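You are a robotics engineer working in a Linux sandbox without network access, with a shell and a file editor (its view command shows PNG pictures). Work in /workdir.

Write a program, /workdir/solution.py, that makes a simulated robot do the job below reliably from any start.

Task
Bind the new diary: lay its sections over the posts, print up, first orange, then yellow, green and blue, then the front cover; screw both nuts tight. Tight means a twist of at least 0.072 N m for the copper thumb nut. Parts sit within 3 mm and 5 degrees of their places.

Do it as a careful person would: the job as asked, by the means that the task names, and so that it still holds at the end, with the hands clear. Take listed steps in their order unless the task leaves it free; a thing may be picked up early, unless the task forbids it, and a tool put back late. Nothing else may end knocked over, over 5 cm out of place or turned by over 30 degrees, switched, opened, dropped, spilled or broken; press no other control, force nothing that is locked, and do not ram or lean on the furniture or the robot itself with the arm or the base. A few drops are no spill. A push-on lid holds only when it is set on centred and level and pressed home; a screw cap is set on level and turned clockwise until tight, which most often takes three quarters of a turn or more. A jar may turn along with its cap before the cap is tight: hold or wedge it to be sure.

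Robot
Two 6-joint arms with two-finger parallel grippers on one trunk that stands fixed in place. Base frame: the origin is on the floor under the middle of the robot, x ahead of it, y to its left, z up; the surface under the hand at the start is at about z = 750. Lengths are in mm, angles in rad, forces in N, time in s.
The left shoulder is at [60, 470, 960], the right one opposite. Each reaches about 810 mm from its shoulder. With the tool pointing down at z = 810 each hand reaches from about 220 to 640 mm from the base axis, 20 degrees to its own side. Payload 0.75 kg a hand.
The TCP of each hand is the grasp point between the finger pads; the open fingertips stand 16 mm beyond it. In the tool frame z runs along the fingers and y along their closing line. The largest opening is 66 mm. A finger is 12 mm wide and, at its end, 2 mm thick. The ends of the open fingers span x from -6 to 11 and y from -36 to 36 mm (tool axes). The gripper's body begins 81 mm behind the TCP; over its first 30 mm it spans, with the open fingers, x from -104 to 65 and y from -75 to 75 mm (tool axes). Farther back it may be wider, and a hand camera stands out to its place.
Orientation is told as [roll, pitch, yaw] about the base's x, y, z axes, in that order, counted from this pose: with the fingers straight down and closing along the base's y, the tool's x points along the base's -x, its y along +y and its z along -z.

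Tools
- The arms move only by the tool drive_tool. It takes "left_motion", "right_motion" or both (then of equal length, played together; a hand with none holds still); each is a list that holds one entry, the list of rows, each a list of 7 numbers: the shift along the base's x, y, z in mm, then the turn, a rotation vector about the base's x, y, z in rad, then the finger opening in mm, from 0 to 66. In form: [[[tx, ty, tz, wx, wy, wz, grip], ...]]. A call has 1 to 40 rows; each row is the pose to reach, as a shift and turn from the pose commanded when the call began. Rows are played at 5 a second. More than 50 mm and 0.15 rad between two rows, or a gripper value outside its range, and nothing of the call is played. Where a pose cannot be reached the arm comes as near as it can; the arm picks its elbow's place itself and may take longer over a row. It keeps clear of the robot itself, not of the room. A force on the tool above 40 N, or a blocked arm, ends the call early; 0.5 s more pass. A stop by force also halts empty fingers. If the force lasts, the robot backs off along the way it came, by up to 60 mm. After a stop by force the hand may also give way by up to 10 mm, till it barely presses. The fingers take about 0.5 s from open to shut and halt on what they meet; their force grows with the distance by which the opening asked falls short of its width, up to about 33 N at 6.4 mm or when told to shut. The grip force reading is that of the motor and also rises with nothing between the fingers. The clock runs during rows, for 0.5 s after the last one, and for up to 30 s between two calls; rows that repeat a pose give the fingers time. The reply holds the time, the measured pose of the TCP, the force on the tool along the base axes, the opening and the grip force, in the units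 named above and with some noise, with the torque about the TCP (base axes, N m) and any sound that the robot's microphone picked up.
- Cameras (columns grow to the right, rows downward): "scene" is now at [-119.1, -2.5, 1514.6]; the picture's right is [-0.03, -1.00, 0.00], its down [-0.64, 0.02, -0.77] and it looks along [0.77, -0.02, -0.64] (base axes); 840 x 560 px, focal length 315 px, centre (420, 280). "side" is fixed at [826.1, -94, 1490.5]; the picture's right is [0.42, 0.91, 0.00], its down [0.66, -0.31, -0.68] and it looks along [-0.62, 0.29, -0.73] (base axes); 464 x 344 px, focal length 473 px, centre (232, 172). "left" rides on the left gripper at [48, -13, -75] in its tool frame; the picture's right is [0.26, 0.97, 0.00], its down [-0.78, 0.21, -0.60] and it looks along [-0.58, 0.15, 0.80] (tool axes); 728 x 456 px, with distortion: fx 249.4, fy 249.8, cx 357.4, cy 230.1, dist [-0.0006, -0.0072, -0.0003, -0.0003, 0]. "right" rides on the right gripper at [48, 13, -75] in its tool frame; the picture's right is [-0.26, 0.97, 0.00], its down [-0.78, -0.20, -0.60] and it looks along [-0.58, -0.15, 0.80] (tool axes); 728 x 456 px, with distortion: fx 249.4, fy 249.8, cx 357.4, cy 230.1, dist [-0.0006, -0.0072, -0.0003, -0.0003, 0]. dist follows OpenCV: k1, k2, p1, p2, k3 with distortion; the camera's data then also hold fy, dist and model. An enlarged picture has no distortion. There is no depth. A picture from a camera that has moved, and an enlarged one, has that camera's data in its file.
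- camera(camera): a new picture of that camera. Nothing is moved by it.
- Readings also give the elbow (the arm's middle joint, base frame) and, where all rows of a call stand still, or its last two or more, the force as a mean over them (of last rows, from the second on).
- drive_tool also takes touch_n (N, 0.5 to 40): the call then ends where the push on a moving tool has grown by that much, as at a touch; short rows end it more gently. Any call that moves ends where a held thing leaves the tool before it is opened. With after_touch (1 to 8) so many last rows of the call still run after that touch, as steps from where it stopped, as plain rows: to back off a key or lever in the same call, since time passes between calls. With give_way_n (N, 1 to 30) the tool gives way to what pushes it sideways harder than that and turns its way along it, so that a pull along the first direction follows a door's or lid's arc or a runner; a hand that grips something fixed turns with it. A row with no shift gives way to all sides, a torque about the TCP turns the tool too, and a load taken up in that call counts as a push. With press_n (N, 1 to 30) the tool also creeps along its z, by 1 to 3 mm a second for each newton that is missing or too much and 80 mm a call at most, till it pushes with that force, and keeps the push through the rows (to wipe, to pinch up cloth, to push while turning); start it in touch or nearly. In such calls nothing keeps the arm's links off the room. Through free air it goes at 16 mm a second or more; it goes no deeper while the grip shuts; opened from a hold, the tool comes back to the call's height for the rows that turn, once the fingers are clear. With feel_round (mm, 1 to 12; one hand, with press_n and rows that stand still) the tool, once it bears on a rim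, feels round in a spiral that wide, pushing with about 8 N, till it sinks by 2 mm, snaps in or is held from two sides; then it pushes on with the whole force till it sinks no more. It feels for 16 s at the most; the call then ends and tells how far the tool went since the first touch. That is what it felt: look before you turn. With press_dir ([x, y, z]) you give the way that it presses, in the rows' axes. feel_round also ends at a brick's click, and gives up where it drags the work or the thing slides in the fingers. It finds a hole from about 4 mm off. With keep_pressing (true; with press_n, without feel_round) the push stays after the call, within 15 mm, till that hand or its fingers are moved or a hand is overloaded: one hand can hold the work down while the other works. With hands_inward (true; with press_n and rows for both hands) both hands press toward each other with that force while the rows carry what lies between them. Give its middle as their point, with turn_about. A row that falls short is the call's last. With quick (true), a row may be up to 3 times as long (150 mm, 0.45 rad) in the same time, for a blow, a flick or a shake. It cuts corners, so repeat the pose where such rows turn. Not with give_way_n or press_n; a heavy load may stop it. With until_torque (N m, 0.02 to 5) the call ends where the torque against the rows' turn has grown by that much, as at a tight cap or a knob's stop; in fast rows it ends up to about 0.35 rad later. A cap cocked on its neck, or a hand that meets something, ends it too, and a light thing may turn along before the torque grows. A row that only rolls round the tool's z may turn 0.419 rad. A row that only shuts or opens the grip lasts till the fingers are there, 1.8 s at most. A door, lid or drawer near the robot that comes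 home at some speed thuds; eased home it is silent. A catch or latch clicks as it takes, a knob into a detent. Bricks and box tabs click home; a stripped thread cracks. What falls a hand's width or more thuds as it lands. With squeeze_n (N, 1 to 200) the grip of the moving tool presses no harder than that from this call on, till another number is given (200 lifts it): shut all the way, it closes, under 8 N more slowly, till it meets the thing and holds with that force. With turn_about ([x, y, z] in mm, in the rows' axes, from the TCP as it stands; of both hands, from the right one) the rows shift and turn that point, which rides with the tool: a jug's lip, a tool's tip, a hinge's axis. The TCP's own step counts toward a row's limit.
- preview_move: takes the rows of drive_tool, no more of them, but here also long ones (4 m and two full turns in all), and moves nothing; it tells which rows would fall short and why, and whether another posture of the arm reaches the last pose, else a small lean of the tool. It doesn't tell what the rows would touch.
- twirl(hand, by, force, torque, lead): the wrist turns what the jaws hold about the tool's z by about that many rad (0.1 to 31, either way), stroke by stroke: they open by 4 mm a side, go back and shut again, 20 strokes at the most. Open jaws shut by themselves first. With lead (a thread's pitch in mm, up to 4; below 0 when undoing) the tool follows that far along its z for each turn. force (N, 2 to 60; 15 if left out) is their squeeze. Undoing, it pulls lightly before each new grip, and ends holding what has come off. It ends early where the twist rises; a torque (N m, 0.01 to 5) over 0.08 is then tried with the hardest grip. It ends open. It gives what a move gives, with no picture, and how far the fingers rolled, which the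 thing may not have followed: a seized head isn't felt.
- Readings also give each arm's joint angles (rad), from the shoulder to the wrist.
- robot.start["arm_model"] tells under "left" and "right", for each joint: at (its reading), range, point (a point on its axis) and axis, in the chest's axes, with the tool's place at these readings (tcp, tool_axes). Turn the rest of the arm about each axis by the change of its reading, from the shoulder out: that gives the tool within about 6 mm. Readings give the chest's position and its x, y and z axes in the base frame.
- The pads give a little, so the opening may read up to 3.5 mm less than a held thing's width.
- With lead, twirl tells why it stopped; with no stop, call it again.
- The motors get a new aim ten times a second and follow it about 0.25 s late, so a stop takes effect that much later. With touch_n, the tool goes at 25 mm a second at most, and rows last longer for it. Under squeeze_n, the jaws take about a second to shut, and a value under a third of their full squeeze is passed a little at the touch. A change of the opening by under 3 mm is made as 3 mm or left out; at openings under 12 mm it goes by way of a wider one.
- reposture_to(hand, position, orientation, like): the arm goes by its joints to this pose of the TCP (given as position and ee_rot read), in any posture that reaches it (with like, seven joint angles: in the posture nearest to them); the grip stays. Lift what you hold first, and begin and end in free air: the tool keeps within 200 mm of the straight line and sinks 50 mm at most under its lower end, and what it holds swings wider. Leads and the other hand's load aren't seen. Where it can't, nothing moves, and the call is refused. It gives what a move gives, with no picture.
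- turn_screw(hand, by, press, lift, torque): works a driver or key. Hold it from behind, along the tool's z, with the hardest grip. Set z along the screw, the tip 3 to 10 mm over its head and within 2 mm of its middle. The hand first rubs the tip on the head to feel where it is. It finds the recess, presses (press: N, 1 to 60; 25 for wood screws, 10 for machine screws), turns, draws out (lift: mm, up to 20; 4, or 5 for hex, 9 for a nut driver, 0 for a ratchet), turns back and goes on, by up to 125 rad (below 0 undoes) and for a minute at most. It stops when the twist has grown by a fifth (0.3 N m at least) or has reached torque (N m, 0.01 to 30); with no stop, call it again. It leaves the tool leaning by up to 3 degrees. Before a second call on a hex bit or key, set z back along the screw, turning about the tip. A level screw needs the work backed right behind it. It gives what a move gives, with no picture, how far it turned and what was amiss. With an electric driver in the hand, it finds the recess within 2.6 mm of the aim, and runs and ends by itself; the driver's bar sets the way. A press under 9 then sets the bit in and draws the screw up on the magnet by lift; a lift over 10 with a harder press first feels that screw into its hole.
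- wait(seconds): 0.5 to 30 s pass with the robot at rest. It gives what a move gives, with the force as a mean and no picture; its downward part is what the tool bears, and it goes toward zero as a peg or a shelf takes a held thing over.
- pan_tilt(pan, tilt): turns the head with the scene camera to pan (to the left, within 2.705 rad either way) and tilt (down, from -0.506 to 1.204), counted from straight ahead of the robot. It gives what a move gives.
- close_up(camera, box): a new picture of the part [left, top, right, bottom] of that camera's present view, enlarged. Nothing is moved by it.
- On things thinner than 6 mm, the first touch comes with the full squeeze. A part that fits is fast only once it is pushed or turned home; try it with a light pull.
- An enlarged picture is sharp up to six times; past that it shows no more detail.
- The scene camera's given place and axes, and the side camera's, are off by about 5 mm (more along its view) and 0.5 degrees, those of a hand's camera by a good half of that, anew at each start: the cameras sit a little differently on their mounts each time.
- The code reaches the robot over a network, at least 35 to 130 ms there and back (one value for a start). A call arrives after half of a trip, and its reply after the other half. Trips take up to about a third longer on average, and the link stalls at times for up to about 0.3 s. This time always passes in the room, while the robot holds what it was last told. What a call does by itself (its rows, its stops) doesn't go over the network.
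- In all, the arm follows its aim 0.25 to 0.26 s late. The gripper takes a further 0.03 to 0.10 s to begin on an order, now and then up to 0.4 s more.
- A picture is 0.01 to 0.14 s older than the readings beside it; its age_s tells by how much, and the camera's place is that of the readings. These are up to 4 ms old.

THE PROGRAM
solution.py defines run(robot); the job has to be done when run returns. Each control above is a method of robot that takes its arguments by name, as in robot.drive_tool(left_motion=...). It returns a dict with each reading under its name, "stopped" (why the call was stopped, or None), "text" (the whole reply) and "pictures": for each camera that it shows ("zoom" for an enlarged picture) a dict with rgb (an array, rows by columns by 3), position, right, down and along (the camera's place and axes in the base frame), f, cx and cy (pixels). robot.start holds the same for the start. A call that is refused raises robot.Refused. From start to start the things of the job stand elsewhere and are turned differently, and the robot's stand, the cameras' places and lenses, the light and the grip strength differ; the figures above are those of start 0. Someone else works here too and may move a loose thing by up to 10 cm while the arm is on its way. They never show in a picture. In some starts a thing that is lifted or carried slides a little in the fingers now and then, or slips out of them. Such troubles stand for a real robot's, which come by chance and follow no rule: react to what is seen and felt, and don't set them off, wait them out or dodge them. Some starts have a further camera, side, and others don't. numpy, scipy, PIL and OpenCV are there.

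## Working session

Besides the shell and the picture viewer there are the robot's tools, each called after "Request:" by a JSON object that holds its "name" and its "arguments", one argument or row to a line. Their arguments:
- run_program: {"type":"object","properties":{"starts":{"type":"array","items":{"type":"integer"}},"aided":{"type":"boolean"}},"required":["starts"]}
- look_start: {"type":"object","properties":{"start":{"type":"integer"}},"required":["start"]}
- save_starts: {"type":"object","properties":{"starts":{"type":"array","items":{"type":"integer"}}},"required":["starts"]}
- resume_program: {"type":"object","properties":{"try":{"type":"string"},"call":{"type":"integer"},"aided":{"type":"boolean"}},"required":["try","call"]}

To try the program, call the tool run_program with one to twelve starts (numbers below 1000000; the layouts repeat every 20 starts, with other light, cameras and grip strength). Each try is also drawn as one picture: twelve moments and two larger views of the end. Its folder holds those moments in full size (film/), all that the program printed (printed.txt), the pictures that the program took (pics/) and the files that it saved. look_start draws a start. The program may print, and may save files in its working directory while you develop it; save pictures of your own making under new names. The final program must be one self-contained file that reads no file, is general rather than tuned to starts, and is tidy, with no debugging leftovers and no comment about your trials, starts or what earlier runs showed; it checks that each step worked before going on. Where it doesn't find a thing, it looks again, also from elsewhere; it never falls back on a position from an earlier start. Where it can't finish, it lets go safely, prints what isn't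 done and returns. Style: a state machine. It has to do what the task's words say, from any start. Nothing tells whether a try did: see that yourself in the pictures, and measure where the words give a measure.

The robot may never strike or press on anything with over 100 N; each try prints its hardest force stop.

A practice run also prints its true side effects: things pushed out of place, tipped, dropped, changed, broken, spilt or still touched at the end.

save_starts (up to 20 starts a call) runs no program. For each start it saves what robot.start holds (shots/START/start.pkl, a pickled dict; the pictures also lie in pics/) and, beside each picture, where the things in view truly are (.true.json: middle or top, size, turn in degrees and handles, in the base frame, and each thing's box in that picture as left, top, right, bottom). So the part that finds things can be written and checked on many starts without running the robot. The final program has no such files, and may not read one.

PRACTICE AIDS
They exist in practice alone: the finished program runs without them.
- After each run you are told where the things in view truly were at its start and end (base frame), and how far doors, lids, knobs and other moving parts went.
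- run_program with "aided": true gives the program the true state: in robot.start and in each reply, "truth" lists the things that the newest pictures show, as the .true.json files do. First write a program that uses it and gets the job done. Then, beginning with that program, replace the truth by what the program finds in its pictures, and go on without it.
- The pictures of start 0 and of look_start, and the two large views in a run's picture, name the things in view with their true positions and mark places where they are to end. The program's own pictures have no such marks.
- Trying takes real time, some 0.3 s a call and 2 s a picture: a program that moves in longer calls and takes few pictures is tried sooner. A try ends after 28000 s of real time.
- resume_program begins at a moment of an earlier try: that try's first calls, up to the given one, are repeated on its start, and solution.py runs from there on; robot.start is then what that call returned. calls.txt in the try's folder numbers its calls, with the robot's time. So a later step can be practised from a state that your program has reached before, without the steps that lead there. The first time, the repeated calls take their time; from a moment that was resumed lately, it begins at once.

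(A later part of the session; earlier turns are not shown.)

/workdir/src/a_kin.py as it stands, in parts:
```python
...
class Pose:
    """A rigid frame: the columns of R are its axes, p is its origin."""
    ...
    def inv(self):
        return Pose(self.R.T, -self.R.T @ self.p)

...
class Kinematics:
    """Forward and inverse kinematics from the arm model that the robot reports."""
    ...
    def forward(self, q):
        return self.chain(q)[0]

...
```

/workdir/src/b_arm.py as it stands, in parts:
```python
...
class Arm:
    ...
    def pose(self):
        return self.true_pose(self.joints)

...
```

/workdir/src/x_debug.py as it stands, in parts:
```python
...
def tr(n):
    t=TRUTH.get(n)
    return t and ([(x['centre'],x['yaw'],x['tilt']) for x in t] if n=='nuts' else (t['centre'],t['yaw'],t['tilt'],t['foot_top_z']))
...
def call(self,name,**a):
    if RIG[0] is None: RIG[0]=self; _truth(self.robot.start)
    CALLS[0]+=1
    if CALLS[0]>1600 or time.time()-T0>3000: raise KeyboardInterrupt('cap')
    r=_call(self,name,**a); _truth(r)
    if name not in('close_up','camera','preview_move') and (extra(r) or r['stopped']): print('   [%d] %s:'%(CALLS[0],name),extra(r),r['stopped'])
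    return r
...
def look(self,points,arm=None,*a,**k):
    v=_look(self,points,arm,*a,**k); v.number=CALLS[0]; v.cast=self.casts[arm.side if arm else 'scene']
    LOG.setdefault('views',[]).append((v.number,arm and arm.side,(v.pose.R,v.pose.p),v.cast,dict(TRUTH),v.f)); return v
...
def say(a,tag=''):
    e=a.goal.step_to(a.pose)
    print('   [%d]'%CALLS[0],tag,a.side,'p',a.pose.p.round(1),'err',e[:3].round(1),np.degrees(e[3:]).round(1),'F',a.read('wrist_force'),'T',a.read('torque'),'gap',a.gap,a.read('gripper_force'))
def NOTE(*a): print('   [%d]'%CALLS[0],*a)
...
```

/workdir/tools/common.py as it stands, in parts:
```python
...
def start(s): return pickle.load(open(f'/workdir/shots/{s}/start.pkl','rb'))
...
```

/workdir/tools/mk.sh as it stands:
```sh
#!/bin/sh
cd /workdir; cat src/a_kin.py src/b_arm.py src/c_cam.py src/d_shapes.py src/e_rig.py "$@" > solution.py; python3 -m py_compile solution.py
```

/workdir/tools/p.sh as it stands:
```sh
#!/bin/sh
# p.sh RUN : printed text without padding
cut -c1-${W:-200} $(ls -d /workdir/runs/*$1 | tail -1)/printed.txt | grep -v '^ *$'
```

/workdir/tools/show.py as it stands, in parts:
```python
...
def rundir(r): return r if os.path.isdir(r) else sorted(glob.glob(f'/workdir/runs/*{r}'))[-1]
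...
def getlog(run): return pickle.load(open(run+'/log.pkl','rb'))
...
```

View /workdir/runs/030_start25/film/07_822s.png

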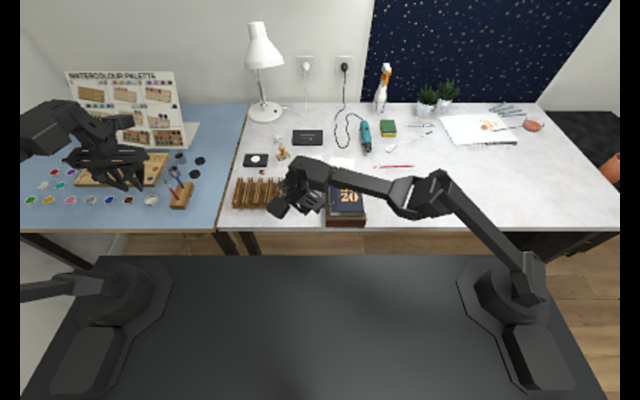

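```bash
cd /workdir && grep -l "left the tool" runs/*/printed.txt | while read f; do echo "$f: $(grep -B0 -m3 'left the tool' $f | cut -c1-150 | head -2)"; done; grep -h "heard" runs/*/printed.txt | cut -c1-120 | sort | uniq -c | head -20
cat > tmp/g1.py <<'E'
import sys; sys.path.insert(0,'tools')
from show import *
run=rundir('030_start25'); log=getlog(run)
S=log['snaps']; name,states,model=S[489]
st=start(0)
for side,d,calls,nut in (('right',states[3],range(484,489),[326,41,750]),('right',states[3],range(549,554),[327,41,750]),('left',states[2],range(447,452),[348,286,750])):
    k=Kinematics(model[side],Pose(np.array(st["chest axes"]).T, st["chest position"]))
    base=Pose(*d['base'][1:])
    for n,s,rows,aim,q,wish,push,load,c in log['moves']:
        if n in calls and s==side:
            P=base@k.forward(q+d['offsets']+d['flex']*k.load(q)); print(n,side,P.inv()(nut).round(1),P.R[:,0].round(2),P.R[:,2].round(3))
E
python3 tmp/g1.py
```

```text
runs/022_start2/printed.txt:    [431] drive_tool: ['stopped in row 12 (right hand): the held thing left the tool; the commanded pose is now the measured one'] stopped in row 12 (r
the right arm was stopped: stopped in row 12 (right hand): the held thing left the tool; the commanded pose is now the measured one
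runs/024_start2/printed.txt:    [493] drive_tool: ['stopped in row 5 (right hand): the held thing left the tool; the commanded pose is now the measured one'] stopped in row 5 (rig
the right arm was stopped: stopped in row 5 (right hand): the held thing left the tool; the commanded pose is now the measured one
runs/030_start25/printed.txt:    [489] drive_tool: ['heard: thud', 'stopped in row 9 (right hand): the held thing left the tool; the commanded pose is now the measured one'] stoppe
PICK_NUT: the right arm was stopped: stopped in row 9 (right hand): the held thing left the tool; the commanded pose is now the measured one
runs/030_start31/printed.txt:    [693] drive_tool: ['stopped in row 8 (right hand): the held thing left the tool; the commanded pose is now the measured one'] stopped in row 8 (rig
TIGHTEN: the right arm was stopped: stopped in row 8 (right hand): the held thing left the tool; the commanded pose is now the measured one
      1    [264] drive_tool: ['heard: thud'] None
      1    [489] drive_tool: ['heard: thud', 'stopped in row 9 (right hand): the held thing left the tool; the commanded pose is
484 right [ 1.1  0.1 17.5] [ 0.77 -0.64 -0.  ] [ 0.  0. -1.]
485 right [ 1.  -0.2 17.5] [ 0.77 -0.64  0.  ] [ 0.  0. -1.]
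486 right [ 1.  -0.  17.6] [ 0.77 -0.64  0.  ] [-0.   -0.01 -1.  ]
487 right [ 1.8  2.7 20.1] [ 0.77 -0.64  0.  ] [ 0.  0. -1.]
488 right [ 1.3  4.4 20. ] [ 0.77 -0.64  0.  ] [ 0.01  0.01 -1.  ]
549 right [ 2.1  0.6 17.7] [ 0.77 -0.64 -0.  ] [-0.  0. -1.]
550 right [ 2.1  0.6 17.7] [ 0.77 -0.64 -0.  ] [-0.  0. -1.]
551 right [ 2.1  0.8 17.6] [ 0.77 -0.64 -0.  ] [ 0.    0.01 -1.  ]
552 right [ 2.  -0.7 17.6] [ 0.77 -0.64 -0.  ] [-0. -0. -1.]
553 right [ 1.5 -1.  17.6] [ 0.77 -0.64 -0.  ] [-0. -0. -1.]
447 left [ 2.7 -0.6 17.8] [-1.    0.    0.01] [-0.01  0.01 -1.  ]
448 left [ 2.8 -0.5 17.8] [-1.    0.    0.01] [-0.01  0.01 -1.  ]
449 left [ 2.9 -0.4 17.5] [-1.    0.    0.01] [-0.01  0.01 -1.  ]
450 left [ 2.7 -0.4 17.6] [-1.    0.    0.01] [-0.01  0.01 -1.  ]
451 left [ 5.8  1.3 17.9] [-1.  0.  0.] [-0.  0. -1.]
```

```bash
cd /workdir && cat > tmp/n20.py <<'E'

def experiment(job):
    rig,r=job.rig,job.right
    for i in range(10):
        rig.look(r.pose([0,0,10]),r,18)
        say(r,'up%d'%i); NOTE(tr('nuts'), r.pose.inv()(tr('nuts')[0][0]))
        rig.call('drive_tool',right_motion=[[[0,0,5,0,0,0,0]]])
    rig.look(r.pose([0,0,10]),r,18)
E
python3 tools/snap.py 030_start25 489 && tools/mk.sh src/f_job.py src/x_debug.py tmp/snap.py tmp/n20.py
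```

```text
/workdir/runs/030_start25 489 recover
```

Request:
{"name": "resume_program", "arguments": {
  "try": "030_start25",
  "call": 488,
  "aided": true
}}

```text
start 25: the program ran to its end; ended at 825 s after 21 calls; force stops 0; side effects: bind cradle was pushed out of place; picture: runs/031_start25/film.png
truly, at the start (base frame, mm): orange diary section middle [455.0, 172.0, 810.0], turned -90.0 degrees; yellow diary section middle [455.0, 286.0, 810.0], turned -90.0 degrees; green diary section middle [455.0, 134.0, 810.0], turned -90.0 degrees; blue diary section middle [455.0, 248.0, 810.0], turned -90.0 degrees; front cover middle [455.0, 210.0, 812.0], turned 90.0 degrees; copper thumb nut middle [348.0, 286.0, 755.0], turned 15.0 degrees; copper thumb nut middle [570.0, 218.0, 755.0], turned 26.0 degrees; back cover middle [455.0, -47.0, 816.0], turned -90.0 degrees; binding cradle middle [455.0, -46.0, 776.0], turned -90.0 degrees; red travel brush middle [427.0, 498.0, 811.0], turned -90.0 degrees; blue travel brush middle [483.0, 498.0, 811.0], turned -90.0 degrees; letter sorter middle [455.0, 210.0, 770.0], turned -90.0 degrees; brush holder middle [455.0, 498.0, 753.0], turned -90.0 degrees; swatch card middle [632.0, 25.0, 750.0], turned -79.0 degrees; january card middle [624.0, -105.0, 750.0], turned -98.0 degrees; water pot lid middle [570.0, 488.0, 745.0], turned -90.0 degrees
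truly, at the end (base frame, mm): orange diary section middle [406.0, -98.0, 805.0], turned -90.0 degrees; yellow diary section middle [406.0, -98.0, 810.0], turned -90.0 degrees; green diary section middle [406.0, -98.0, 815.0], turned -90.0 degrees; blue diary section middle [406.0, -98.0, 820.0], turned -90.0 degrees; front cover middle [404.0, -101.0, 825.0], turned -90.0 degrees; copper thumb nut middle [327.0, 45.0, 755.0], turned 148.0 degrees; copper thumb nut middle [570.0, 218.0, 755.0], turned 26.0 degrees; binding cradle middle [405.0, -100.0, 776.0], turned -91.0 degrees; back cover middle [405.0, -100.0, 816.0], turned -91.0 degrees; letter sorter middle [455.0, 211.0, 770.0], turned -90.0 degrees; red travel brush middle [427.0, 498.0, 811.0], turned -90.0 degrees; swatch card middle [632.0, 25.0, 750.0], turned -79.0 degrees; blue travel brush middle [483.0, 498.0, 811.0], turned -90.0 degrees; january card middle [624.0, -105.0, 750.0], turned -98.0 degrees; brush holder middle [455.0, 498.0, 753.0], turned -90.0 degrees; rubber stamp middle [660.0, 140.0, 781.0], turned -59.0 degrees
truly, parts that move: ink pad lid turns from 0 (shut) to 175 (open) degrees: -0 at the start, -0 to -0 on the way, -0 at the end; paint tin lid turns from 0 (shut) to 115 (open) degrees: -0 at the start, -0 to -0 on the way, -0 at the end; heat tool switch slides from 0 (shut) to 10 (open) mm: 0 at the start, 0 to 0 on the way, 0 at the end
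```

```bash
cd /workdir && tools/p.sh 031_start25 | head -40; COLS=4 W=380 H=260 python3 tools/show.py 031_start25 p490 p492 p494 p496 p498 p500 p502 p504
```

```text
   [490] up0 right p [327.4  45.2 769.9] err [  1.4   3.8 -34.2] [ 0.8 -0.1  0. ] F [2.2 5.4 0.3] T [-0.06  0.09  0.03] gap 19.0 29.2
   [490] [([329.0, 44.0, 755.0], 103.0, 0), ([570.0, 218.0, 755.0], 26.0, 0)] [ 2.06  0.05 14.86]
   [492] up1 right p [326.5  43.4 769.9] err [  0.5   2.  -34.1] [0.2 0.  0. ] F [-2.9 -7.1 -1.8] T [ 0.12 -0.01 -0.01] gap 19.0 28.9
   [492] [([328.0, 41.0, 756.0], 103.0, 1), ([570.0, 218.0, 755.0], 26.0, 0)] [ 2.66  0.9  13.93]
   [494] up2 right p [325.8  41.8 770.4] err [ -0.2   0.3 -33.7] [-0.2  0.4 -0. ] F [-2.7 -6.2 -2.2] T [0.14 0.01 0.05] gap 19.0 29.0
   [494] [([328.0, 40.0, 756.0], 103.0, 1), ([570.0, 218.0, 755.0], 26.0, 0)] [ 2.78 -0.14 14.38]
   [496] up3 right p [324.8  40.3 770.7] err [ -1.1  -1.2 -33.3] [-0.7  0.6 -0. ] F [-0.6 -0.2 -5.8] T [0.13 0.01 0.04] gap 19.0 29.2
   [496] [([327.0, 38.0, 757.0], 103.0, 2), ([570.0, 218.0, 755.0], 26.0, 0)] [ 3.04  0.13 13.75]
   [498] up4 right p [325.   41.1 776. ] err [ -0.9  -0.4 -28. ] [-0.7  0.6 -0.1] F [ 1.2  2.7 -5. ] T [0.11 0.02 0.06] gap 19.0 29.0
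   [498] [([327.0, 39.0, 762.0], 103.0, 1), ([570.0, 218.0, 755.0], 26.0, 0)] [ 2.75  0.08 14.05]
   [500] up5 right p [325.2  40.8 780. ] err [ -0.7  -0.7 -24. ] [-0.8  0.6 -0.1] F [-0.1 -0.2 -4.3] T [0.12 0.03 0.07] gap 19.0 28.8
   [500] [([327.0, 39.0, 766.0], 103.0, 2), ([570.0, 218.0, 755.0], 26.0, 0)] [ 2.37 -0.07 14.04]
   [502] up6 right p [325.4  40.8 784.8] err [ -0.5  -0.7 -19.2] [-0.8  0.6 -0.1] F [ 0.  -0.2 -5.6] T [0.11 0.02 0.04] gap 19.0 28.8
   [502] [([327.0, 39.0, 771.0], 103.0, 2), ([570.0, 218.0, 755.0], 26.0, 0)] [ 2.28  0.12 13.84]
   [504] up7 right p [325.4  41.2 790.2] err [ -0.6  -0.3 -13.8] [-0.8  0.6  0. ] F [-0.1 -0.3 -4.5] T [0.14 0.02 0.03] gap 19.0 29.1
   [504] [([327.0, 39.0, 776.0], 103.0, 2), ([570.0, 218.0, 755.0], 26.0, 0)] [ 2.51  0.4  14.26]
   [505] drive_tool: ['stopped in row 1 (right hand): the held thing left the tool; the commanded pose is now the measured one'] stopped in row 1 (right hand): the held thing left the tool; the comman
   [506] up8 right p [326.4  42.5 797.2] err [ 0.4  1.  -6.8] [-0.4  0.3 -0. ] F [4.5 7.8 0. ] T [-0.07  0.09 -0.02] gap 0.0 22.6
   [506] [([327.0, 45.0, 755.0], 148.0, 180), ([570.0, 218.0, 755.0], 26.0, 0)] [-1.47 -2.8  42.14]
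   [508] up9 right p [325.7  41.1 797.2] err [-0.3 -0.4 -6.8] [-0.9  0.5 -0. ] F [-2.  -2.8 -1.3] T [0.12 0.   0.03] gap 0.0 22.7
   [508] [([327.0, 45.0, 755.0], 148.0, 180), ([570.0, 218.0, 755.0], 26.0, 0)] [-1.94 -4.7  42.13]
```

View /workdir/tmp/m.png

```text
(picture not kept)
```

```bash
cd /workdir && cat > tmp/n20.py <<'E'

def experiment(job):
    rig,r=job.rig,job.right
    rig.call('drive_tool',right_motion=[[[0,0,0,0,0,0,0]]*4],squeeze_n=8)
    say(r,'light')
    rig.call('drive_tool',right_motion=[[[0,0,5*i,0,0,0,0] for i in range(1,14)]])
    say(r,'up')
    rig.look(np.array([327,41,755.]),r,30); NOTE(tr('nuts'))
    rig.call('wait',seconds=2)
    rig.look(np.array([327,41,755.]),None,30); NOTE(tr('nuts'))
E
tools/mk.sh src/f_job.py src/x_debug.py tmp/snap.py tmp/n20.py;  COLS=2 W=600 H=400 python3 tools/show.py 031_start25 p506 p510
```

```text
(no output)
```

View /workdir/tmp/m.png

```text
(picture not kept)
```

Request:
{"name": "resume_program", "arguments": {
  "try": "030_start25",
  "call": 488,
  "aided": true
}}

```text
start 25: the program ran to its end; ended at 822 s after 5 calls; force stops 0; side effects: bind cradle was pushed out of place; bind nut0 is still touched; picture: runs/032_start25/film.png
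truly, at the start (base frame, mm): orange diary section middle [455.0, 172.0, 810.0], turned -90.0 degrees; yellow diary section middle [455.0, 286.0, 810.0], turned -90.0 degrees; green diary section middle [455.0, 134.0, 810.0], turned -90.0 degrees; blue diary section middle [455.0, 248.0, 810.0], turned -90.0 degrees; front cover middle [455.0, 210.0, 812.0], turned 90.0 degrees; copper thumb nut middle [348.0, 286.0, 755.0], turned 15.0 degrees; copper thumb nut middle [570.0, 218.0, 755.0], turned 26.0 degrees; back cover middle [455.0, -47.0, 816.0], turned -90.0 degrees; binding cradle middle [455.0, -46.0, 776.0], turned -90.0 degrees; red travel brush middle [427.0, 498.0, 811.0], turned -90.0 degrees; blue travel brush middle [483.0, 498.0, 811.0], turned -90.0 degrees; letter sorter middle [455.0, 210.0, 770.0], turned -90.0 degrees; brush holder middle [455.0, 498.0, 753.0], turned -90.0 degrees; swatch card middle [632.0, 25.0, 750.0], turned -79.0 degrees; january card middle [624.0, -105.0, 750.0], turned -98.0 degrees; water pot lid middle [570.0, 488.0, 745.0], turned -90.0 degrees
truly, at the end (base frame, mm): orange diary section middle [406.0, -98.0, 805.0], turned -90.0 degrees; yellow diary section middle [406.0, -98.0, 810.0], turned -90.0 degrees; green diary section middle [406.0, -98.0, 815.0], turned -90.0 degrees; blue diary section middle [406.0, -98.0, 820.0], turned -90.0 degrees; front cover middle [404.0, -101.0, 825.0], turned -90.0 degrees; copper thumb nut middle [327.0, 40.0, 807.0], turned 100.0 degrees; copper thumb nut middle [570.0, 218.0, 755.0], turned 26.0 degrees; binding cradle middle [405.0, -100.0, 776.0], turned -91.0 degrees; back cover middle [405.0, -100.0, 816.0], turned -91.0 degrees; letter sorter middle [455.0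, 211.0, 770.0], turned -90.0 degrees; red travel brush middle [427.0, 498.0, 811.0], turned -90.0 degrees; swatch card middle [632.0, 25.0, 750.0], turned -79.0 degrees; blue travel brush middle [483.0, 498.0, 811.0], turned -90.0 degrees; brush holder middle [455.0, 498.0, 753.0], turned -90.0 degrees; january card middle [624.0, -105.0, 750.0], turned -98.0 degrees; rubber stamp middle [660.0, 140.0, 781.0], turned -59.0 degrees
```

```bash
cd /workdir && tools/p.sh 032_start25
```

```text
   [490] light right p [326.9  45.1 769.8] err [  0.9   3.7 -34.2] [ 0.7 -0.  -0.1] F [-0.8  0.1  0.1] T [ 0.07 -0.15 -0.02] gap 19.5 10.1
   [491] up right p [325.1  41.4 819.5] err [-0.9 -0.1 15.5] [-0.8  0.7 -0.1] F [-0.5 -0.8 -4.1] T [ 0.1  -0.09  0.01] gap 19.2 9.9
   [492] [([327.0, 40.0, 805.0], 100.0, 2), ([570.0, 218.0, 755.0], 26.0, 0)]
   [494] [([327.0, 40.0, 807.0], 100.0, 1), ([570.0, 218.0, 755.0], 26.0, 0)]
```

```bash
cd /workdir && cat > tmp/n20.py <<'E'

def experiment(job):
    rig,r=job.rig,job.right
    rig.call('drive_tool',right_motion=[[[0,0,0,0,0,0,0]]*4],squeeze_n=8)
    def show(t):
        rig.look(r.pose([0,0,10]),r,18); say(r,t); NOTE(tr('nuts')[0], r.pose.inv()(tr('nuts')[0][0]))
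    for i in range(5):
        rig.call('drive_tool',right_motion=[[[0,0,5*i,0,0,0,0] for i in range(1,5)]]); show('up')
    for d in ([0,-60,0],[40,0,0],[-40,0,0],[0,60,0],[0,0,-60]):
        rig.call('drive_tool',right_motion=[[[*(np.array(d)*i/6),0,0,0,0] for i in range(1,7)]]); show('mv')
    rig.call('drive_tool',right_motion=[[[0,0,0,0,0,0,0]]*4],squeeze_n=200); show('hard')
    for d in ([0,0,20],[0,0,-20],[0,0,20],[0,0,-20],[0,0,40]):
        rig.call('drive_tool',right_motion=[[[*(np.array(d)*i/6),0,0,0,0] for i in range(1,7)]]); show('mv')
E
tools/mk.sh src/f_job.py src/x_debug.py tmp/snap.py tmp/n20.py
```

```text
(no output)
```

Request:
{"name": "resume_program", "arguments": {
  "try": "030_start25",
  "call": 488,
  "aided": true
}}

```text
start 25: the program ran to its end; ended at 846 s after 33 calls; force stops 0; side effects: bind cradle was pushed out of place; bind nut0 is still touched; picture: runs/033_start25/film.png
truly, at the start (base frame, mm): orange diary section middle [455.0, 172.0, 810.0], turned -90.0 degrees; yellow diary section middle [455.0, 286.0, 810.0], turned -90.0 degrees; green diary section middle [455.0, 134.0, 810.0], turned -90.0 degrees; blue diary section middle [455.0, 248.0, 810.0], turned -90.0 degrees; front cover middle [455.0, 210.0, 812.0], turned 90.0 degrees; copper thumb nut middle [348.0, 286.0, 755.0], turned 15.0 degrees; copper thumb nut middle [570.0, 218.0, 755.0], turned 26.0 degrees; back cover middle [455.0, -47.0, 816.0], turned -90.0 degrees; binding cradle middle [455.0, -46.0, 776.0], turned -90.0 degrees; red travel brush middle [427.0, 498.0, 811.0], turned -90.0 degrees; blue travel brush middle [483.0, 498.0, 811.0], turned -90.0 degrees; letter sorter middle [455.0, 210.0, 770.0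], turned -90.0 degrees; brush holder middle [455.0, 498.0, 753.0], turned -90.0 degrees; swatch card middle [632.0, 25.0, 750.0], turned -79.0 degrees; january card middle [624.0, -105.0, 750.0], turned -98.0 degrees; water pot lid middle [570.0, 488.0, 745.0], turned -90.0 degrees
truly, at the end (base frame, mm): orange diary section middle [406.0, -98.0, 805.0], turned -90.0 degrees; yellow diary section middle [406.0, -98.0, 810.0], turned -90.0 degrees; green diary section middle [406.0, -98.0, 815.0], turned -90.0 degrees; blue diary section middle [406.0, -98.0, 820.0], turned -90.0 degrees; front cover middle [404.0, -101.0, 825.0], turned -90.0 degrees; copper thumb nut middle [330.0, 40.0, 821.0], turned 103.0 degrees; copper thumb nut middle [570.0, 218.0, 755.0], turned 26.0 degrees; binding cradle middle [405.0, -100.0, 776.0], turned -91.0 degrees; back cover middle [405.0, -100.0, 816.0], turned -91.0 degrees; letter sorter middle [455.0, 211.0, 770.0], turned -90.0 degrees; red travel brush middle [427.0, 498.0, 811.0], turned -90.0 degrees; swatch card middle [632.0, 25.0, 750.0], turned -79.0 degrees; blue travel brush middle [483.0, 498.0, 811.0], turned -90.0 degrees; brush holder middle [455.0, 498.0, 753.0], turned -90.0 degrees; january card middle [624.0, -105.0, 750.0], turned -98.0 degrees; rubber stamp middle [660.0, 140.0, 781.0], turned -59.0 degrees
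```

```bash
cd /workdir && tools/p.sh 033_start25 | sed -e 's/err.*gap/gap/'
```

```text
   [492] up right p [324.5  40.3 775.1] gap 19.5 10.3
   [492] ([326.0, 38.0, 761.0], 103.0, 1) [ 2.51  0.55 14.13]
   [494] up right p [325.1  41.6 794.6] gap 19.5 9.9
   [494] ([327.0, 40.0, 781.0], 103.0, 1) [ 2.39 -0.28 13.62]
   [496] up right p [325.   41.7 815.2] gap 19.5 10.2
   [496] ([327.0, 40.0, 801.0], 103.0, 2) [ 2.55 -0.29 14.22]
   [498] up right p [326.   43.2 835.4] gap 19.5 10.2
   [498] ([328.0, 42.0, 822.0], 103.0, 1) [ 2.23 -0.57 13.43]
   [500] up right p [326.2  43.7 855. ] gap 19.5 10.0
   [500] ([328.0, 42.0, 841.0], 103.0, 2) [ 2.42 -0.14 14.03]
   [502] mv right p [325.7 -12.6 863.9] gap 19.5 10.2
   [502] ([328.0, -14.0, 850.0], 103.0, 1) [ 2.63 -0.51 13.95]
   [504] mv right p [365.  -13.6 873.2] gap 19.5 9.9
   [504] ([367.0, -15.0, 859.0], 103.0, 0) [ 2.48 -0.11 14.22]
   [506] mv right p [331.8 -15.8 863.3] gap 19.5 11.0
   [506] ([334.0, -17.0, 849.0], 103.0, 1) [ 2.43 -0.53 14.35]
   [508] mv right p [331.4  43.7 873.3] gap 19.5 10.1
   [508] ([334.0, 43.0, 859.0], 103.0, 0) [ 2.47 -1.09 14.26]
   [510] mv right p [331.6  45.6 816.7] gap 19.5 10.3
   [510] ([334.0, 44.0, 802.0], 103.0, 1) [ 2.88 -0.05 14.7 ]
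   [512] hard right p [331.8  45.5 816.2] gap 19.0 29.4
   [512] ([334.0, 44.0, 802.0], 103.0, 1) [ 2.66 -0.01 14.2 ]
   [514] mv right p [329.1  41.7 821.5] gap 19.0 28.9
   [514] ([331.0, 40.0, 807.0], 103.0, 1) [ 2.48 -0.14 14.47]
   [516] mv right p [331.7  47.3 817.1] gap 19.0 29.2
   [516] ([334.0, 46.0, 802.0], 103.0, 1) [ 2.66 -0.17 15.12]
   [518] mv right p [328.4  41.1 818.3] gap 19.0 29.2
   [518] ([330.0, 39.0, 804.0], 103.0, 1) [ 2.51  0.34 14.36]
   [520] mv right p [330.9  46.6 815.6] gap 18.7 29.3
   [520] ([333.0, 45.0, 801.0], 103.0, 1) [ 2.67  0.14 14.6 ]
   [522] mv right p [328.3  41.9 835.3] gap 18.7 28.6
   [522] ([330.0, 40.0, 821.0], 103.0, 2) [ 2.47  0.04 14.35]
```

```bash
cd /workdir && tools/p.sh 030_start32 | awk '/== \[.*lower/{n++} n>=5' | grep -v "fit[0-9]\|settle\|grasp" | cut -c1-190 | head -70; python3 - <<'E'
import pickle
L=pickle.load(open('runs/030_start32/log.pkl','rb'))
last=None
for v in L['views']:
    s=[(k,v[4][k]['centre'][2],v[4][k]['tilt'],v[4][k]['foot_top_z']) for k in ('orange','yellow','green','blue','front') if k in v[4] and v[4][k]['tilt']<20 and v[4][k]['centre'][2]<830]
    if s!=last: print(v[0],s)
    last=s
E
```

```text
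== [418] lower t=691
== [424] check_part t=703
   [426] holes [-0.6 -1.5 -7.  -0.6 -1.4 -7.1] [1.1 0.  0. ] gap 11.9 cradle [354.1 -95.2 802. ] ([354.0, -98.0, 825.0], -90.0, 1, [823.0, 828.0])
== [426] choose t=703
== [426] find_nut t=703
== [429] pick_nut t=718
   [429] plan right [248.6  37.4 765. ] [ 0.  0. -1.] None nuts [[249.0, 37.0, 749.0], [377.0, 13.0, 749.0]]
   [432] nut at [247.1  38.1 749. ] [([248.0, 35.0, 755.0], 158.0, 0), ([377.0, 11.0, 755.0], -179.0, 0)]
   [443] sink right [-0.46  0.63  9.34] calls 10 Fz 10.0
== [447] set_nut t=747
   [459] sink right [-0.51 -0.64  6.43] calls 7 Fz 5.4
   [473] sink right [-0.    1.45 11.88] calls 4 Fz 0.2
   [487] sink right [0.34 0.59 4.4 ] calls 11 Fz 7.4
== [487] tighten t=784
   [488] stroke 4.7 0.75 [ 1.46 -1.01  5.24] 18.9 0.13
   [493] nut at [393.1 -53.4 828.7] [([395.0, -55.0, 835.0], -83.0, 0), ([377.0, 11.0, 755.0], -179.0, 0)]
   [502] stroke 4.71 1.5 [ 0.24 -3.14  6.61] 18.9 0.14
   [508] nut at [391.8 -55.1 828.1] [([394.0, -57.0, 835.0], 6.0, 0), ([377.0, 11.0, 755.0], -179.0, 0)]
   [516] stroke 4.71 2.25 [ 1.54 -3.53  4.96] 18.9 0.14
   [521] nut at [391.9 -57.1 827.5] [([393.0, -59.0, 834.0], 94.0, 0), ([377.0, 11.0, 755.0], -179.0, 0)]
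   [528] stroke 4.72 3.0 [ 1.04 -1.2   6.67] 18.9 0.12
   [532] nut at [391.4 -57.7 826.9] [([393.0, -59.0, 834.0], -178.0, 0), ([377.0, 11.0, 755.0], -179.0, 0)]
   [535] stroke 4.69 3.75 [ 1.28 -1.81  4.19] 18.7 0.15
   [541] nut at [391.1 -58.6 826.3] [([393.0, -60.0, 833.0], -91.0, 0), ([377.0, 11.0, 755.0], -179.0, 0)]
   [544] drive_tool: ['stopped in row 10 (right hand): the torque grew by the amount asked; the commanded pose is now the measured one'] stopped in row 10 (right hand): the torque grew by th
   [544] stroke 1.27 3.95 [ 0.77 -0.83  4.44] 18.7 -0.24
   [552] nut at [391.4 -61.3 826.1] [([393.0, -63.0, 833.0], -166.0, 0), ([377.0, 11.0, 755.0], -179.0, 0)]
   [564] twist 0.05 0.2025 [-1.76 -0.06  4.66] 18.9
== [567] choose t=931
== [567] find_nut t=931
== [571] pick_nut t=942
   [571] plan right [377.3  12.8 765. ] [ 0.  0. -1.] None nuts [[377.0, 13.0, 749.0]]
   [574] nut at [377.4  12.  749. ] [([393.0, -63.0, 833.0], -174.0, 0), ([377.0, 11.0, 755.0], -179.0, 0)]
   [585] sink right [-0.62  0.69  9.56] calls 10 Fz 5.9
== [589] set_nut t=969
   [600] sink right [1.09 1.22 8.  ] calls 5 Fz 9.9
   [622] sink right [-0.39  0.55  5.78] calls 17 Fz 7.2
== [622] tighten t=1011
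   [623] stroke 4.69 0.75 [0.25 1.25 6.46] 18.7 0.13
   [630] nut at [310.9 -57.6 828.7] [([393.0, -62.0, 833.0], -173.0, 0), ([313.0, -59.0, 835.0], -178.0, 0)]
   [634] stroke 4.71 1.5 [ 0.69 -0.75  7.52] 18.7 0.17
   [638] nut at [309.9 -57.8 828.1] [([392.0, -62.0, 833.0], -173.0, 0), ([312.0, -59.0, 835.0], -88.0, 0)]
   [643] stroke 4.7 2.25 [-0.52 -2.88  6.49] 18.7 0.08
   [648] nut at [308.1 -59.6 827.5] [([390.0, -62.0, 833.0], -172.0, 0), ([310.0, -61.0, 834.0], 2.0, 0)]
   [652] stroke 4.7 2.99 [ 0.38 -2.4   6.59] 18.7 0.1
   [656] nut at [307.1 -61.3 826.9] [([389.0, -63.0, 833.0], -171.0, 0), ([309.0, -63.0, 834.0], 92.0, 0)]
   [660] stroke 4.7 3.74 [ 0.38 -2.42  5.51] 18.7 0.1
   [665] nut at [305.8 -62.9 826.3] [([387.0, -64.0, 833.0], -170.0, 0), ([307.0, -64.0, 833.0], -178.0, 0)]
   [671] drive_tool: ['stopped in row 11 (right hand): the torque grew by the amount asked; the commanded pose is now the measured one'] stopped in row 11 (right hand): the torque grew by th
   [671] stroke 1.41 3.96 [0.44 2.05 5.87] 18.7 -0.31
   [679] nut at [305.7 -63.6 826.1] [([387.0, -63.0, 833.0], -170.0, 0), ([307.0, -65.0, 833.0], 102.0, 0)]
   [687] twist 0.052500000000000005 0.1925 [0.15 0.93 7.66] 18.7
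== [690] choose t=1144
== [690] regrip_nut t=1144
   [694] nut at [386.4 -61.9 826.1] [([388.0, -64.0, 833.0], -170.0, 0), ([308.0, -65.0, 833.0], 98.0, 0)]
== [698] tighten t=1154
   [699] drive_tool: ['stopped in row 3 (right hand): the torque grew by the amount asked; the commanded pose is now the measured one'] stopped in row 3 (right hand): the torque grew by the 
   [699] stroke 0.31 0.05 [ 1.54 -0.07  4.57] 18.7 -0.23
   [708] nut at [385.9 -62.7 826.1] [([388.0, -64.0, 833.0], -170.0, 0), ([308.0, -65.0, 833.0], 98.0, 0)]
   [720] twist 0.10999999999999999 0.15250000000000002 [-2.11  0.48  5.41] 19.1
== [723] choose t=1183
== [723] finish t=1183
The diary is bound; the nuts bear 0.19 and 0.15 N m.
9 []
108 [('orange', 805.0, 0, [803.0, 808.0])]
163 [('orange', 805.0, 0, [803.0, 808.0]), ('yellow', 810.0, 0, [808.0, 813.0])]
218 [('orange', 805.0, 0, [803.0, 808.0]), ('yellow', 810.0, 0, [808.0, 813.0]), ('green', 815.0, 0, [813.0, 818.0])]
276 [('orange', 805.0, 0, [803.0, 808.0]), ('yellow', 810.0, 0, [807.0, 813.0]), ('green', 815.0, 1, [812.0, 819.0])]
284 [('orange', 805.0, 0, [803.0, 808.0]), ('yellow', 810.0, 0, [808.0, 813.0]), ('green', 815.0, 0, [813.0, 818.0]), ('blue', 820.0, 0, [818.0, 823.0])]
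339 [('orange', 805.0, 0, [803.0, 808.0]), ('yellow', 810.0, 0, [808.0, 813.0]), ('green', 815.0, 0, [813.0, 818.0]), ('blue', 820.0, 0, [817.0, 823.0])]
343 [('orange', 805.0, 0, [803.0, 808.0]), ('yellow', 810.0, 0, [808.0, 813.0]), ('green', 815.0, 0, [813.0, 818.0]), ('blue', 820.0, 0, [818.0, 823.0])]
391 [('orange', 805.0, 0, [803.0, 808.0]), ('yellow', 810.0, 0, [808.0, 813.0]), ('green', 815.0, 0, [813.0, 818.0]), ('blue', 820.0, 0, [817.0, 823.0])]
395 [('orange', 805.0, 0, [803.0, 808.0]), ('yellow', 810.0, 0, [808.0, 813.0]), ('green', 815.0, 0, [813.0, 818.0]), ('blue', 820.0, 0, [818.0, 823.0])]
417 [('orange', 805.0, 0, [803.0, 808.0]), ('yellow', 810.0, 0, [808.0, 813.0]), ('green', 815.0, 0, [813.0, 818.0]), ('blue', 820.0, 0, [817.0, 823.0])]
425 [('orange', 805.0, 0, [803.0, 808.0]), ('yellow', 810.0, 0, [808.0, 813.0]), ('green', 815.0, 0, [813.0, 818.0]), ('blue', 820.0, 0, [818.0, 823.0]), ('front', 825.0, 1, [823.0, 828.0])]
552 [('orange', 805.0, 0, [803.0, 808.0]), ('yellow', 810.0, 0, [808.0, 813.0]), ('green', 815.0, 0, [813.0, 818.0]), ('blue', 820.0, 0, [818.0, 823.0]), ('front', 826.0, 0, [824.0, 827.0])]
```

```bash
cd /workdir && grep -h "holes" -B6 runs/030_start{25,31,32,29}/printed.txt runs/02[5-9]*/printed.txt | grep -A6 "check_part" | grep holes | cut -c1-70 | awk '{$1="";print}' | column -c 200 | head -40; COLS=3 W=560 H=400 python3 tools/show.py 030_start32 p426 p418 p109
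```

```text
bash: column: command not found
```

View /workdir/tmp/m.png

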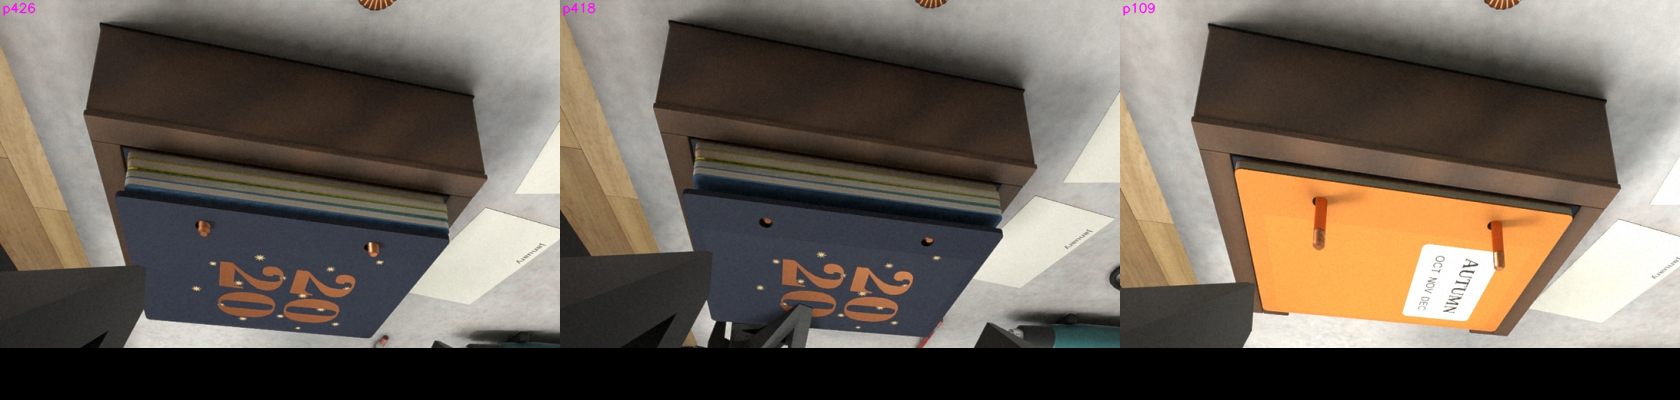

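```bash
cd /workdir && for f in runs/030_start{25,31,32,29}/printed.txt runs/02[5-9]*/printed.txt; do echo $f; awk '/== .*check_part/{c=1} c&&/holes/{sub(/.*holes/,"");sub(/gap.*/,"");printf "%s|",$0;c=0} END{print ""}' $f; done | tr -s ' '; tools/p.sh 030_start31 | awk '/== \[.*thread/{n++} n==5' | grep -v "fit[0-9]" | head -14; tools/p.sh 030_start25 | awk '/== \[.*thread/{n++} n==5' | grep -v "fit[0-9]" | head -12
```

```text
runs/030_start25/printed.txt
 [ 0.4 -0.9 -29.1 0.4 -0.9 -29.3] [ 0.3 0.1 -0. ] | [ -1. -1.2 -22.9 -1. -0.8 -23.1] [0.4 0.2 0.3] | [ -1.1 -0.9 -18.8 -1.1 -0.4 -18.6] [ 0.1 -0.1 0.3] | [ -0.7 -0.2 -12.7 -0.7 -0.3 -12.9] [ 0.7 0.2 -0. ] | [ 0.9 -0.2 -9. 0.9 -0.6 -9.1] [ 0.1 0.1 -0.2] |
runs/030_start31/printed.txt
 [ -0.7 -1.3 -27.9 -0.7 -1.3 -28.2] [ 0.3 0.2 -0. ] | [ -0.7 -1.2 -22.6 -0.7 -1.1 -23. ] [0.3 0.3 0.1] | [ -0.6 -1.3 -18.9 -0.6 -1.2 -18.8] [-0.1 -0.1 0.1] | [ -0.2 -0.5 -12.8 -0.2 -0.7 -13.1] [ 0.4 0.2 -0.1] | [ 1. -0.6 -10.7 1. -0.7 -11. ] [-1.1 0.2 -0. ] |
runs/030_start32/printed.txt
 [ -0.6 -1.2 -28. -0.6 -1. -28.2] [0.3 0.2 0.1] | [ -0.3 -0.8 -22.9 -0.3 -0.7 -23.1] [0.3 0.2 0.1] | [ -0.3 -1.1 -18.9 -0.3 -0.8 -18.7] [-0.1 -0.1 0.2] | [ 0.6 -0.7 -12.7 0.6 -0.8 -12.9] [ 0.4 0.1 -0.1] | [-0.6 -1.5 -7. -0.6 -1.4 -7.1] [1.1 0. 0. ] |
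runs/030_start29/printed.txt
 [ -1. -1.4 -28. -1. -1.5 -28.3] [ 0.3 0.2 -0.1] | [ -0.6 -1.3 -22.8 -0.6 -0.9 -23.1] [0.4 0.2 0.3] | [ -0.6 -1. -19. -0.6 -0.7 -19. ] [-0.1 0. 0.2] | [ -0.9 -0.8 -13.1 -0.9 -0.5 -13.1] [ 0.4 -0. 0.2] |
runs/025_start2/printed.txt

runs/026_start25/printed.txt
 [ 0.5 -1.1 -29.1 0.5 -1.2 -29.2] [ 0.3 0.1 -0.1] | [ -0.7 -1. -23. -0.7 -0.4 -23.2] [0.4 0.2 0.5] | [ -0.6 -0.4 -18.7 -0.6 -0.1 -18.5] [ 0.1 -0.1 0.2] | [ -0.1 -0. -12.7 -0.1 -0.2 -13. ] [ 0.6 0.2 -0.1] | [-0.8 0.7 -9.3 -0.8 1.1 -9.1] [-0.4 -0.1 0.2] |
runs/026_start31/printed.txt
 [ 0.1 -2.1 -28.7 0.1 -2.2 -29. ] [ 0. 0.2 -0.1] | [ -0.2 -1. -23. -0.2 -1. -23.3] [0.2 0.2 0. ] | [ -0.4 -0.7 -18.9 -0.4 -0.6 -18.6] [-0.2 -0.2 0. ] | [ -0.3 4.8 -12.7 -0.3 4.6 -12.9] [ 0.5 0.1 -0.2] |
runs/027_start29/printed.txt

runs/027_start32/printed.txt

runs/027_start36/printed.txt

runs/027_start45/printed.txt

runs/028_start25/printed.txt

runs/029_start25/printed.txt

== [318] thread t=583
   [323] holes [-4.  -2.8 13.  -4.  -0.9 12.2] [-4.5  0.5  1.4] gap 1.9 cradle [ 301.3 -144.9  802.8] ([302.0, -148.0, 849.0], -89.0, 5, [843.0, 856.0])
   [326] settle right [-0.19 -0.2   1.62] calls 2 Fz -4.4
   [328] holes [-0.4  0.2  6.3 -0.4  0.1  6.3] [-4.  -0.  -0.1] gap 1.9 cradle [ 301.5 -145.8  802.8] ([304.0, -147.0, 843.0], -90.0, 4, [837.0, 848.0])
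   [342] sink right [ 0.53 -0.14  2.76] calls 13 Fz 10.0
   [344] holes [ 0.7  0.1 -2.1  0.7 -0.1 -2.9] [-3.8  0.5 -0.1] gap 1.8 cradle [ 301.4 -145.2  802.8] ([305.0, -147.0, 834.0], -90.0, 4, [828.0, 839.0])
== [344] lower t=614
   [348] drive_tool: ["right hand out of reach, approached as far as the arm can: row 8 (row 8: the arm would meet the robot's body; short by 4.0 mm and 0.0 rad)"] None
== [350] check_part t=626
   [352] holes [  1.   -0.6 -10.7   1.   -0.7 -11. ] [-1.1  0.2 -0. ] gap 11.8 cradle [ 301.4 -145.2  802.8] ([305.0, -147.0, 825.0], -90.0, 1, [823.0, 828.0])
== [352] choose t=626
== [352] find_nut t=626
== [356] pick_nut t=641
   [356] plan right [247.3 -40.  765.8] [ 0.  0. -1.] None nuts [[247.0, -40.0, 750.0], [319.0, -32.0, 750.0]]
== [309] thread t=574
   [314] holes [-2.1  0.1 11.9 -2.1 -0.3 11.3] [-4.   0.4 -0.3] gap 1.8 cradle [455.2 -47.4 802.2] ([453.0, -47.0, 848.0], -90.0, 4, [842.0, 854.0])
   [315] settle right [-0.7   0.18 -0.23] calls 0 Fz 4.9
   [317] holes [-0.9  0.1  4.  -0.9  0.2  3.9] [-3.9  0.   0. ] gap 1.8 cradle [455.2 -47.5 802.2] ([454.0, -47.0, 840.0], -90.0, 4, [834.0, 845.0])
   [326] sink right [1.02 0.42 4.34] calls 8 Fz 0.5
   [328] holes [ 1.   0.3 -0.8  1.   0.2 -0.8] [-4.  -0.  -0.1] gap 1.8 cradle [455.3 -47.5 802.2] ([456.0, -47.0, 835.0], -90.0, 4, [830.0, 841.0])
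   [332] holes [ 1.3 -0.5  4.8  1.3 -1.1  4.5] [-4.5  0.3 -0.4] gap 1.8 cradle [455.2 -47.5 802.2] ([456.0, -48.0, 841.0], -90.0, 5, [835.0, 847.0])
   [335] settle right [ 0.05  0.47 -0.62] calls 2 Fz 1.5
   [337] holes [-0.1  0.6  3.3 -0.1  0.7  3.2] [-4.2  0.1  0.1] gap 1.8 cradle [455.3 -47.5 802.2] ([455.0, -46.0, 839.0], -90.0, 5, [834.0, 845.0])
   [358] sink right [ 0.76 -0.21  3.36] calls 20 Fz 5.9
   [360] holes [ 0.7 -0.2 -1.4  0.7 -0.1 -1.6] [-3.7  0.1  0.1] gap 1.8 cradle [455.1 -47.5 802.2] ([456.0, -47.0, 834.0], -90.0, 4, [829.0, 840.0])
   [364] holes [ 0.6 -0.3  3.7  0.6 -0.1  3. ] [-4.5  0.5  0.1] gap 1.8 cradle [455.1 -47.5 802.2] ([456.0, -47.0, 840.0], -90.0, 5, [833.0, 846.0])
```

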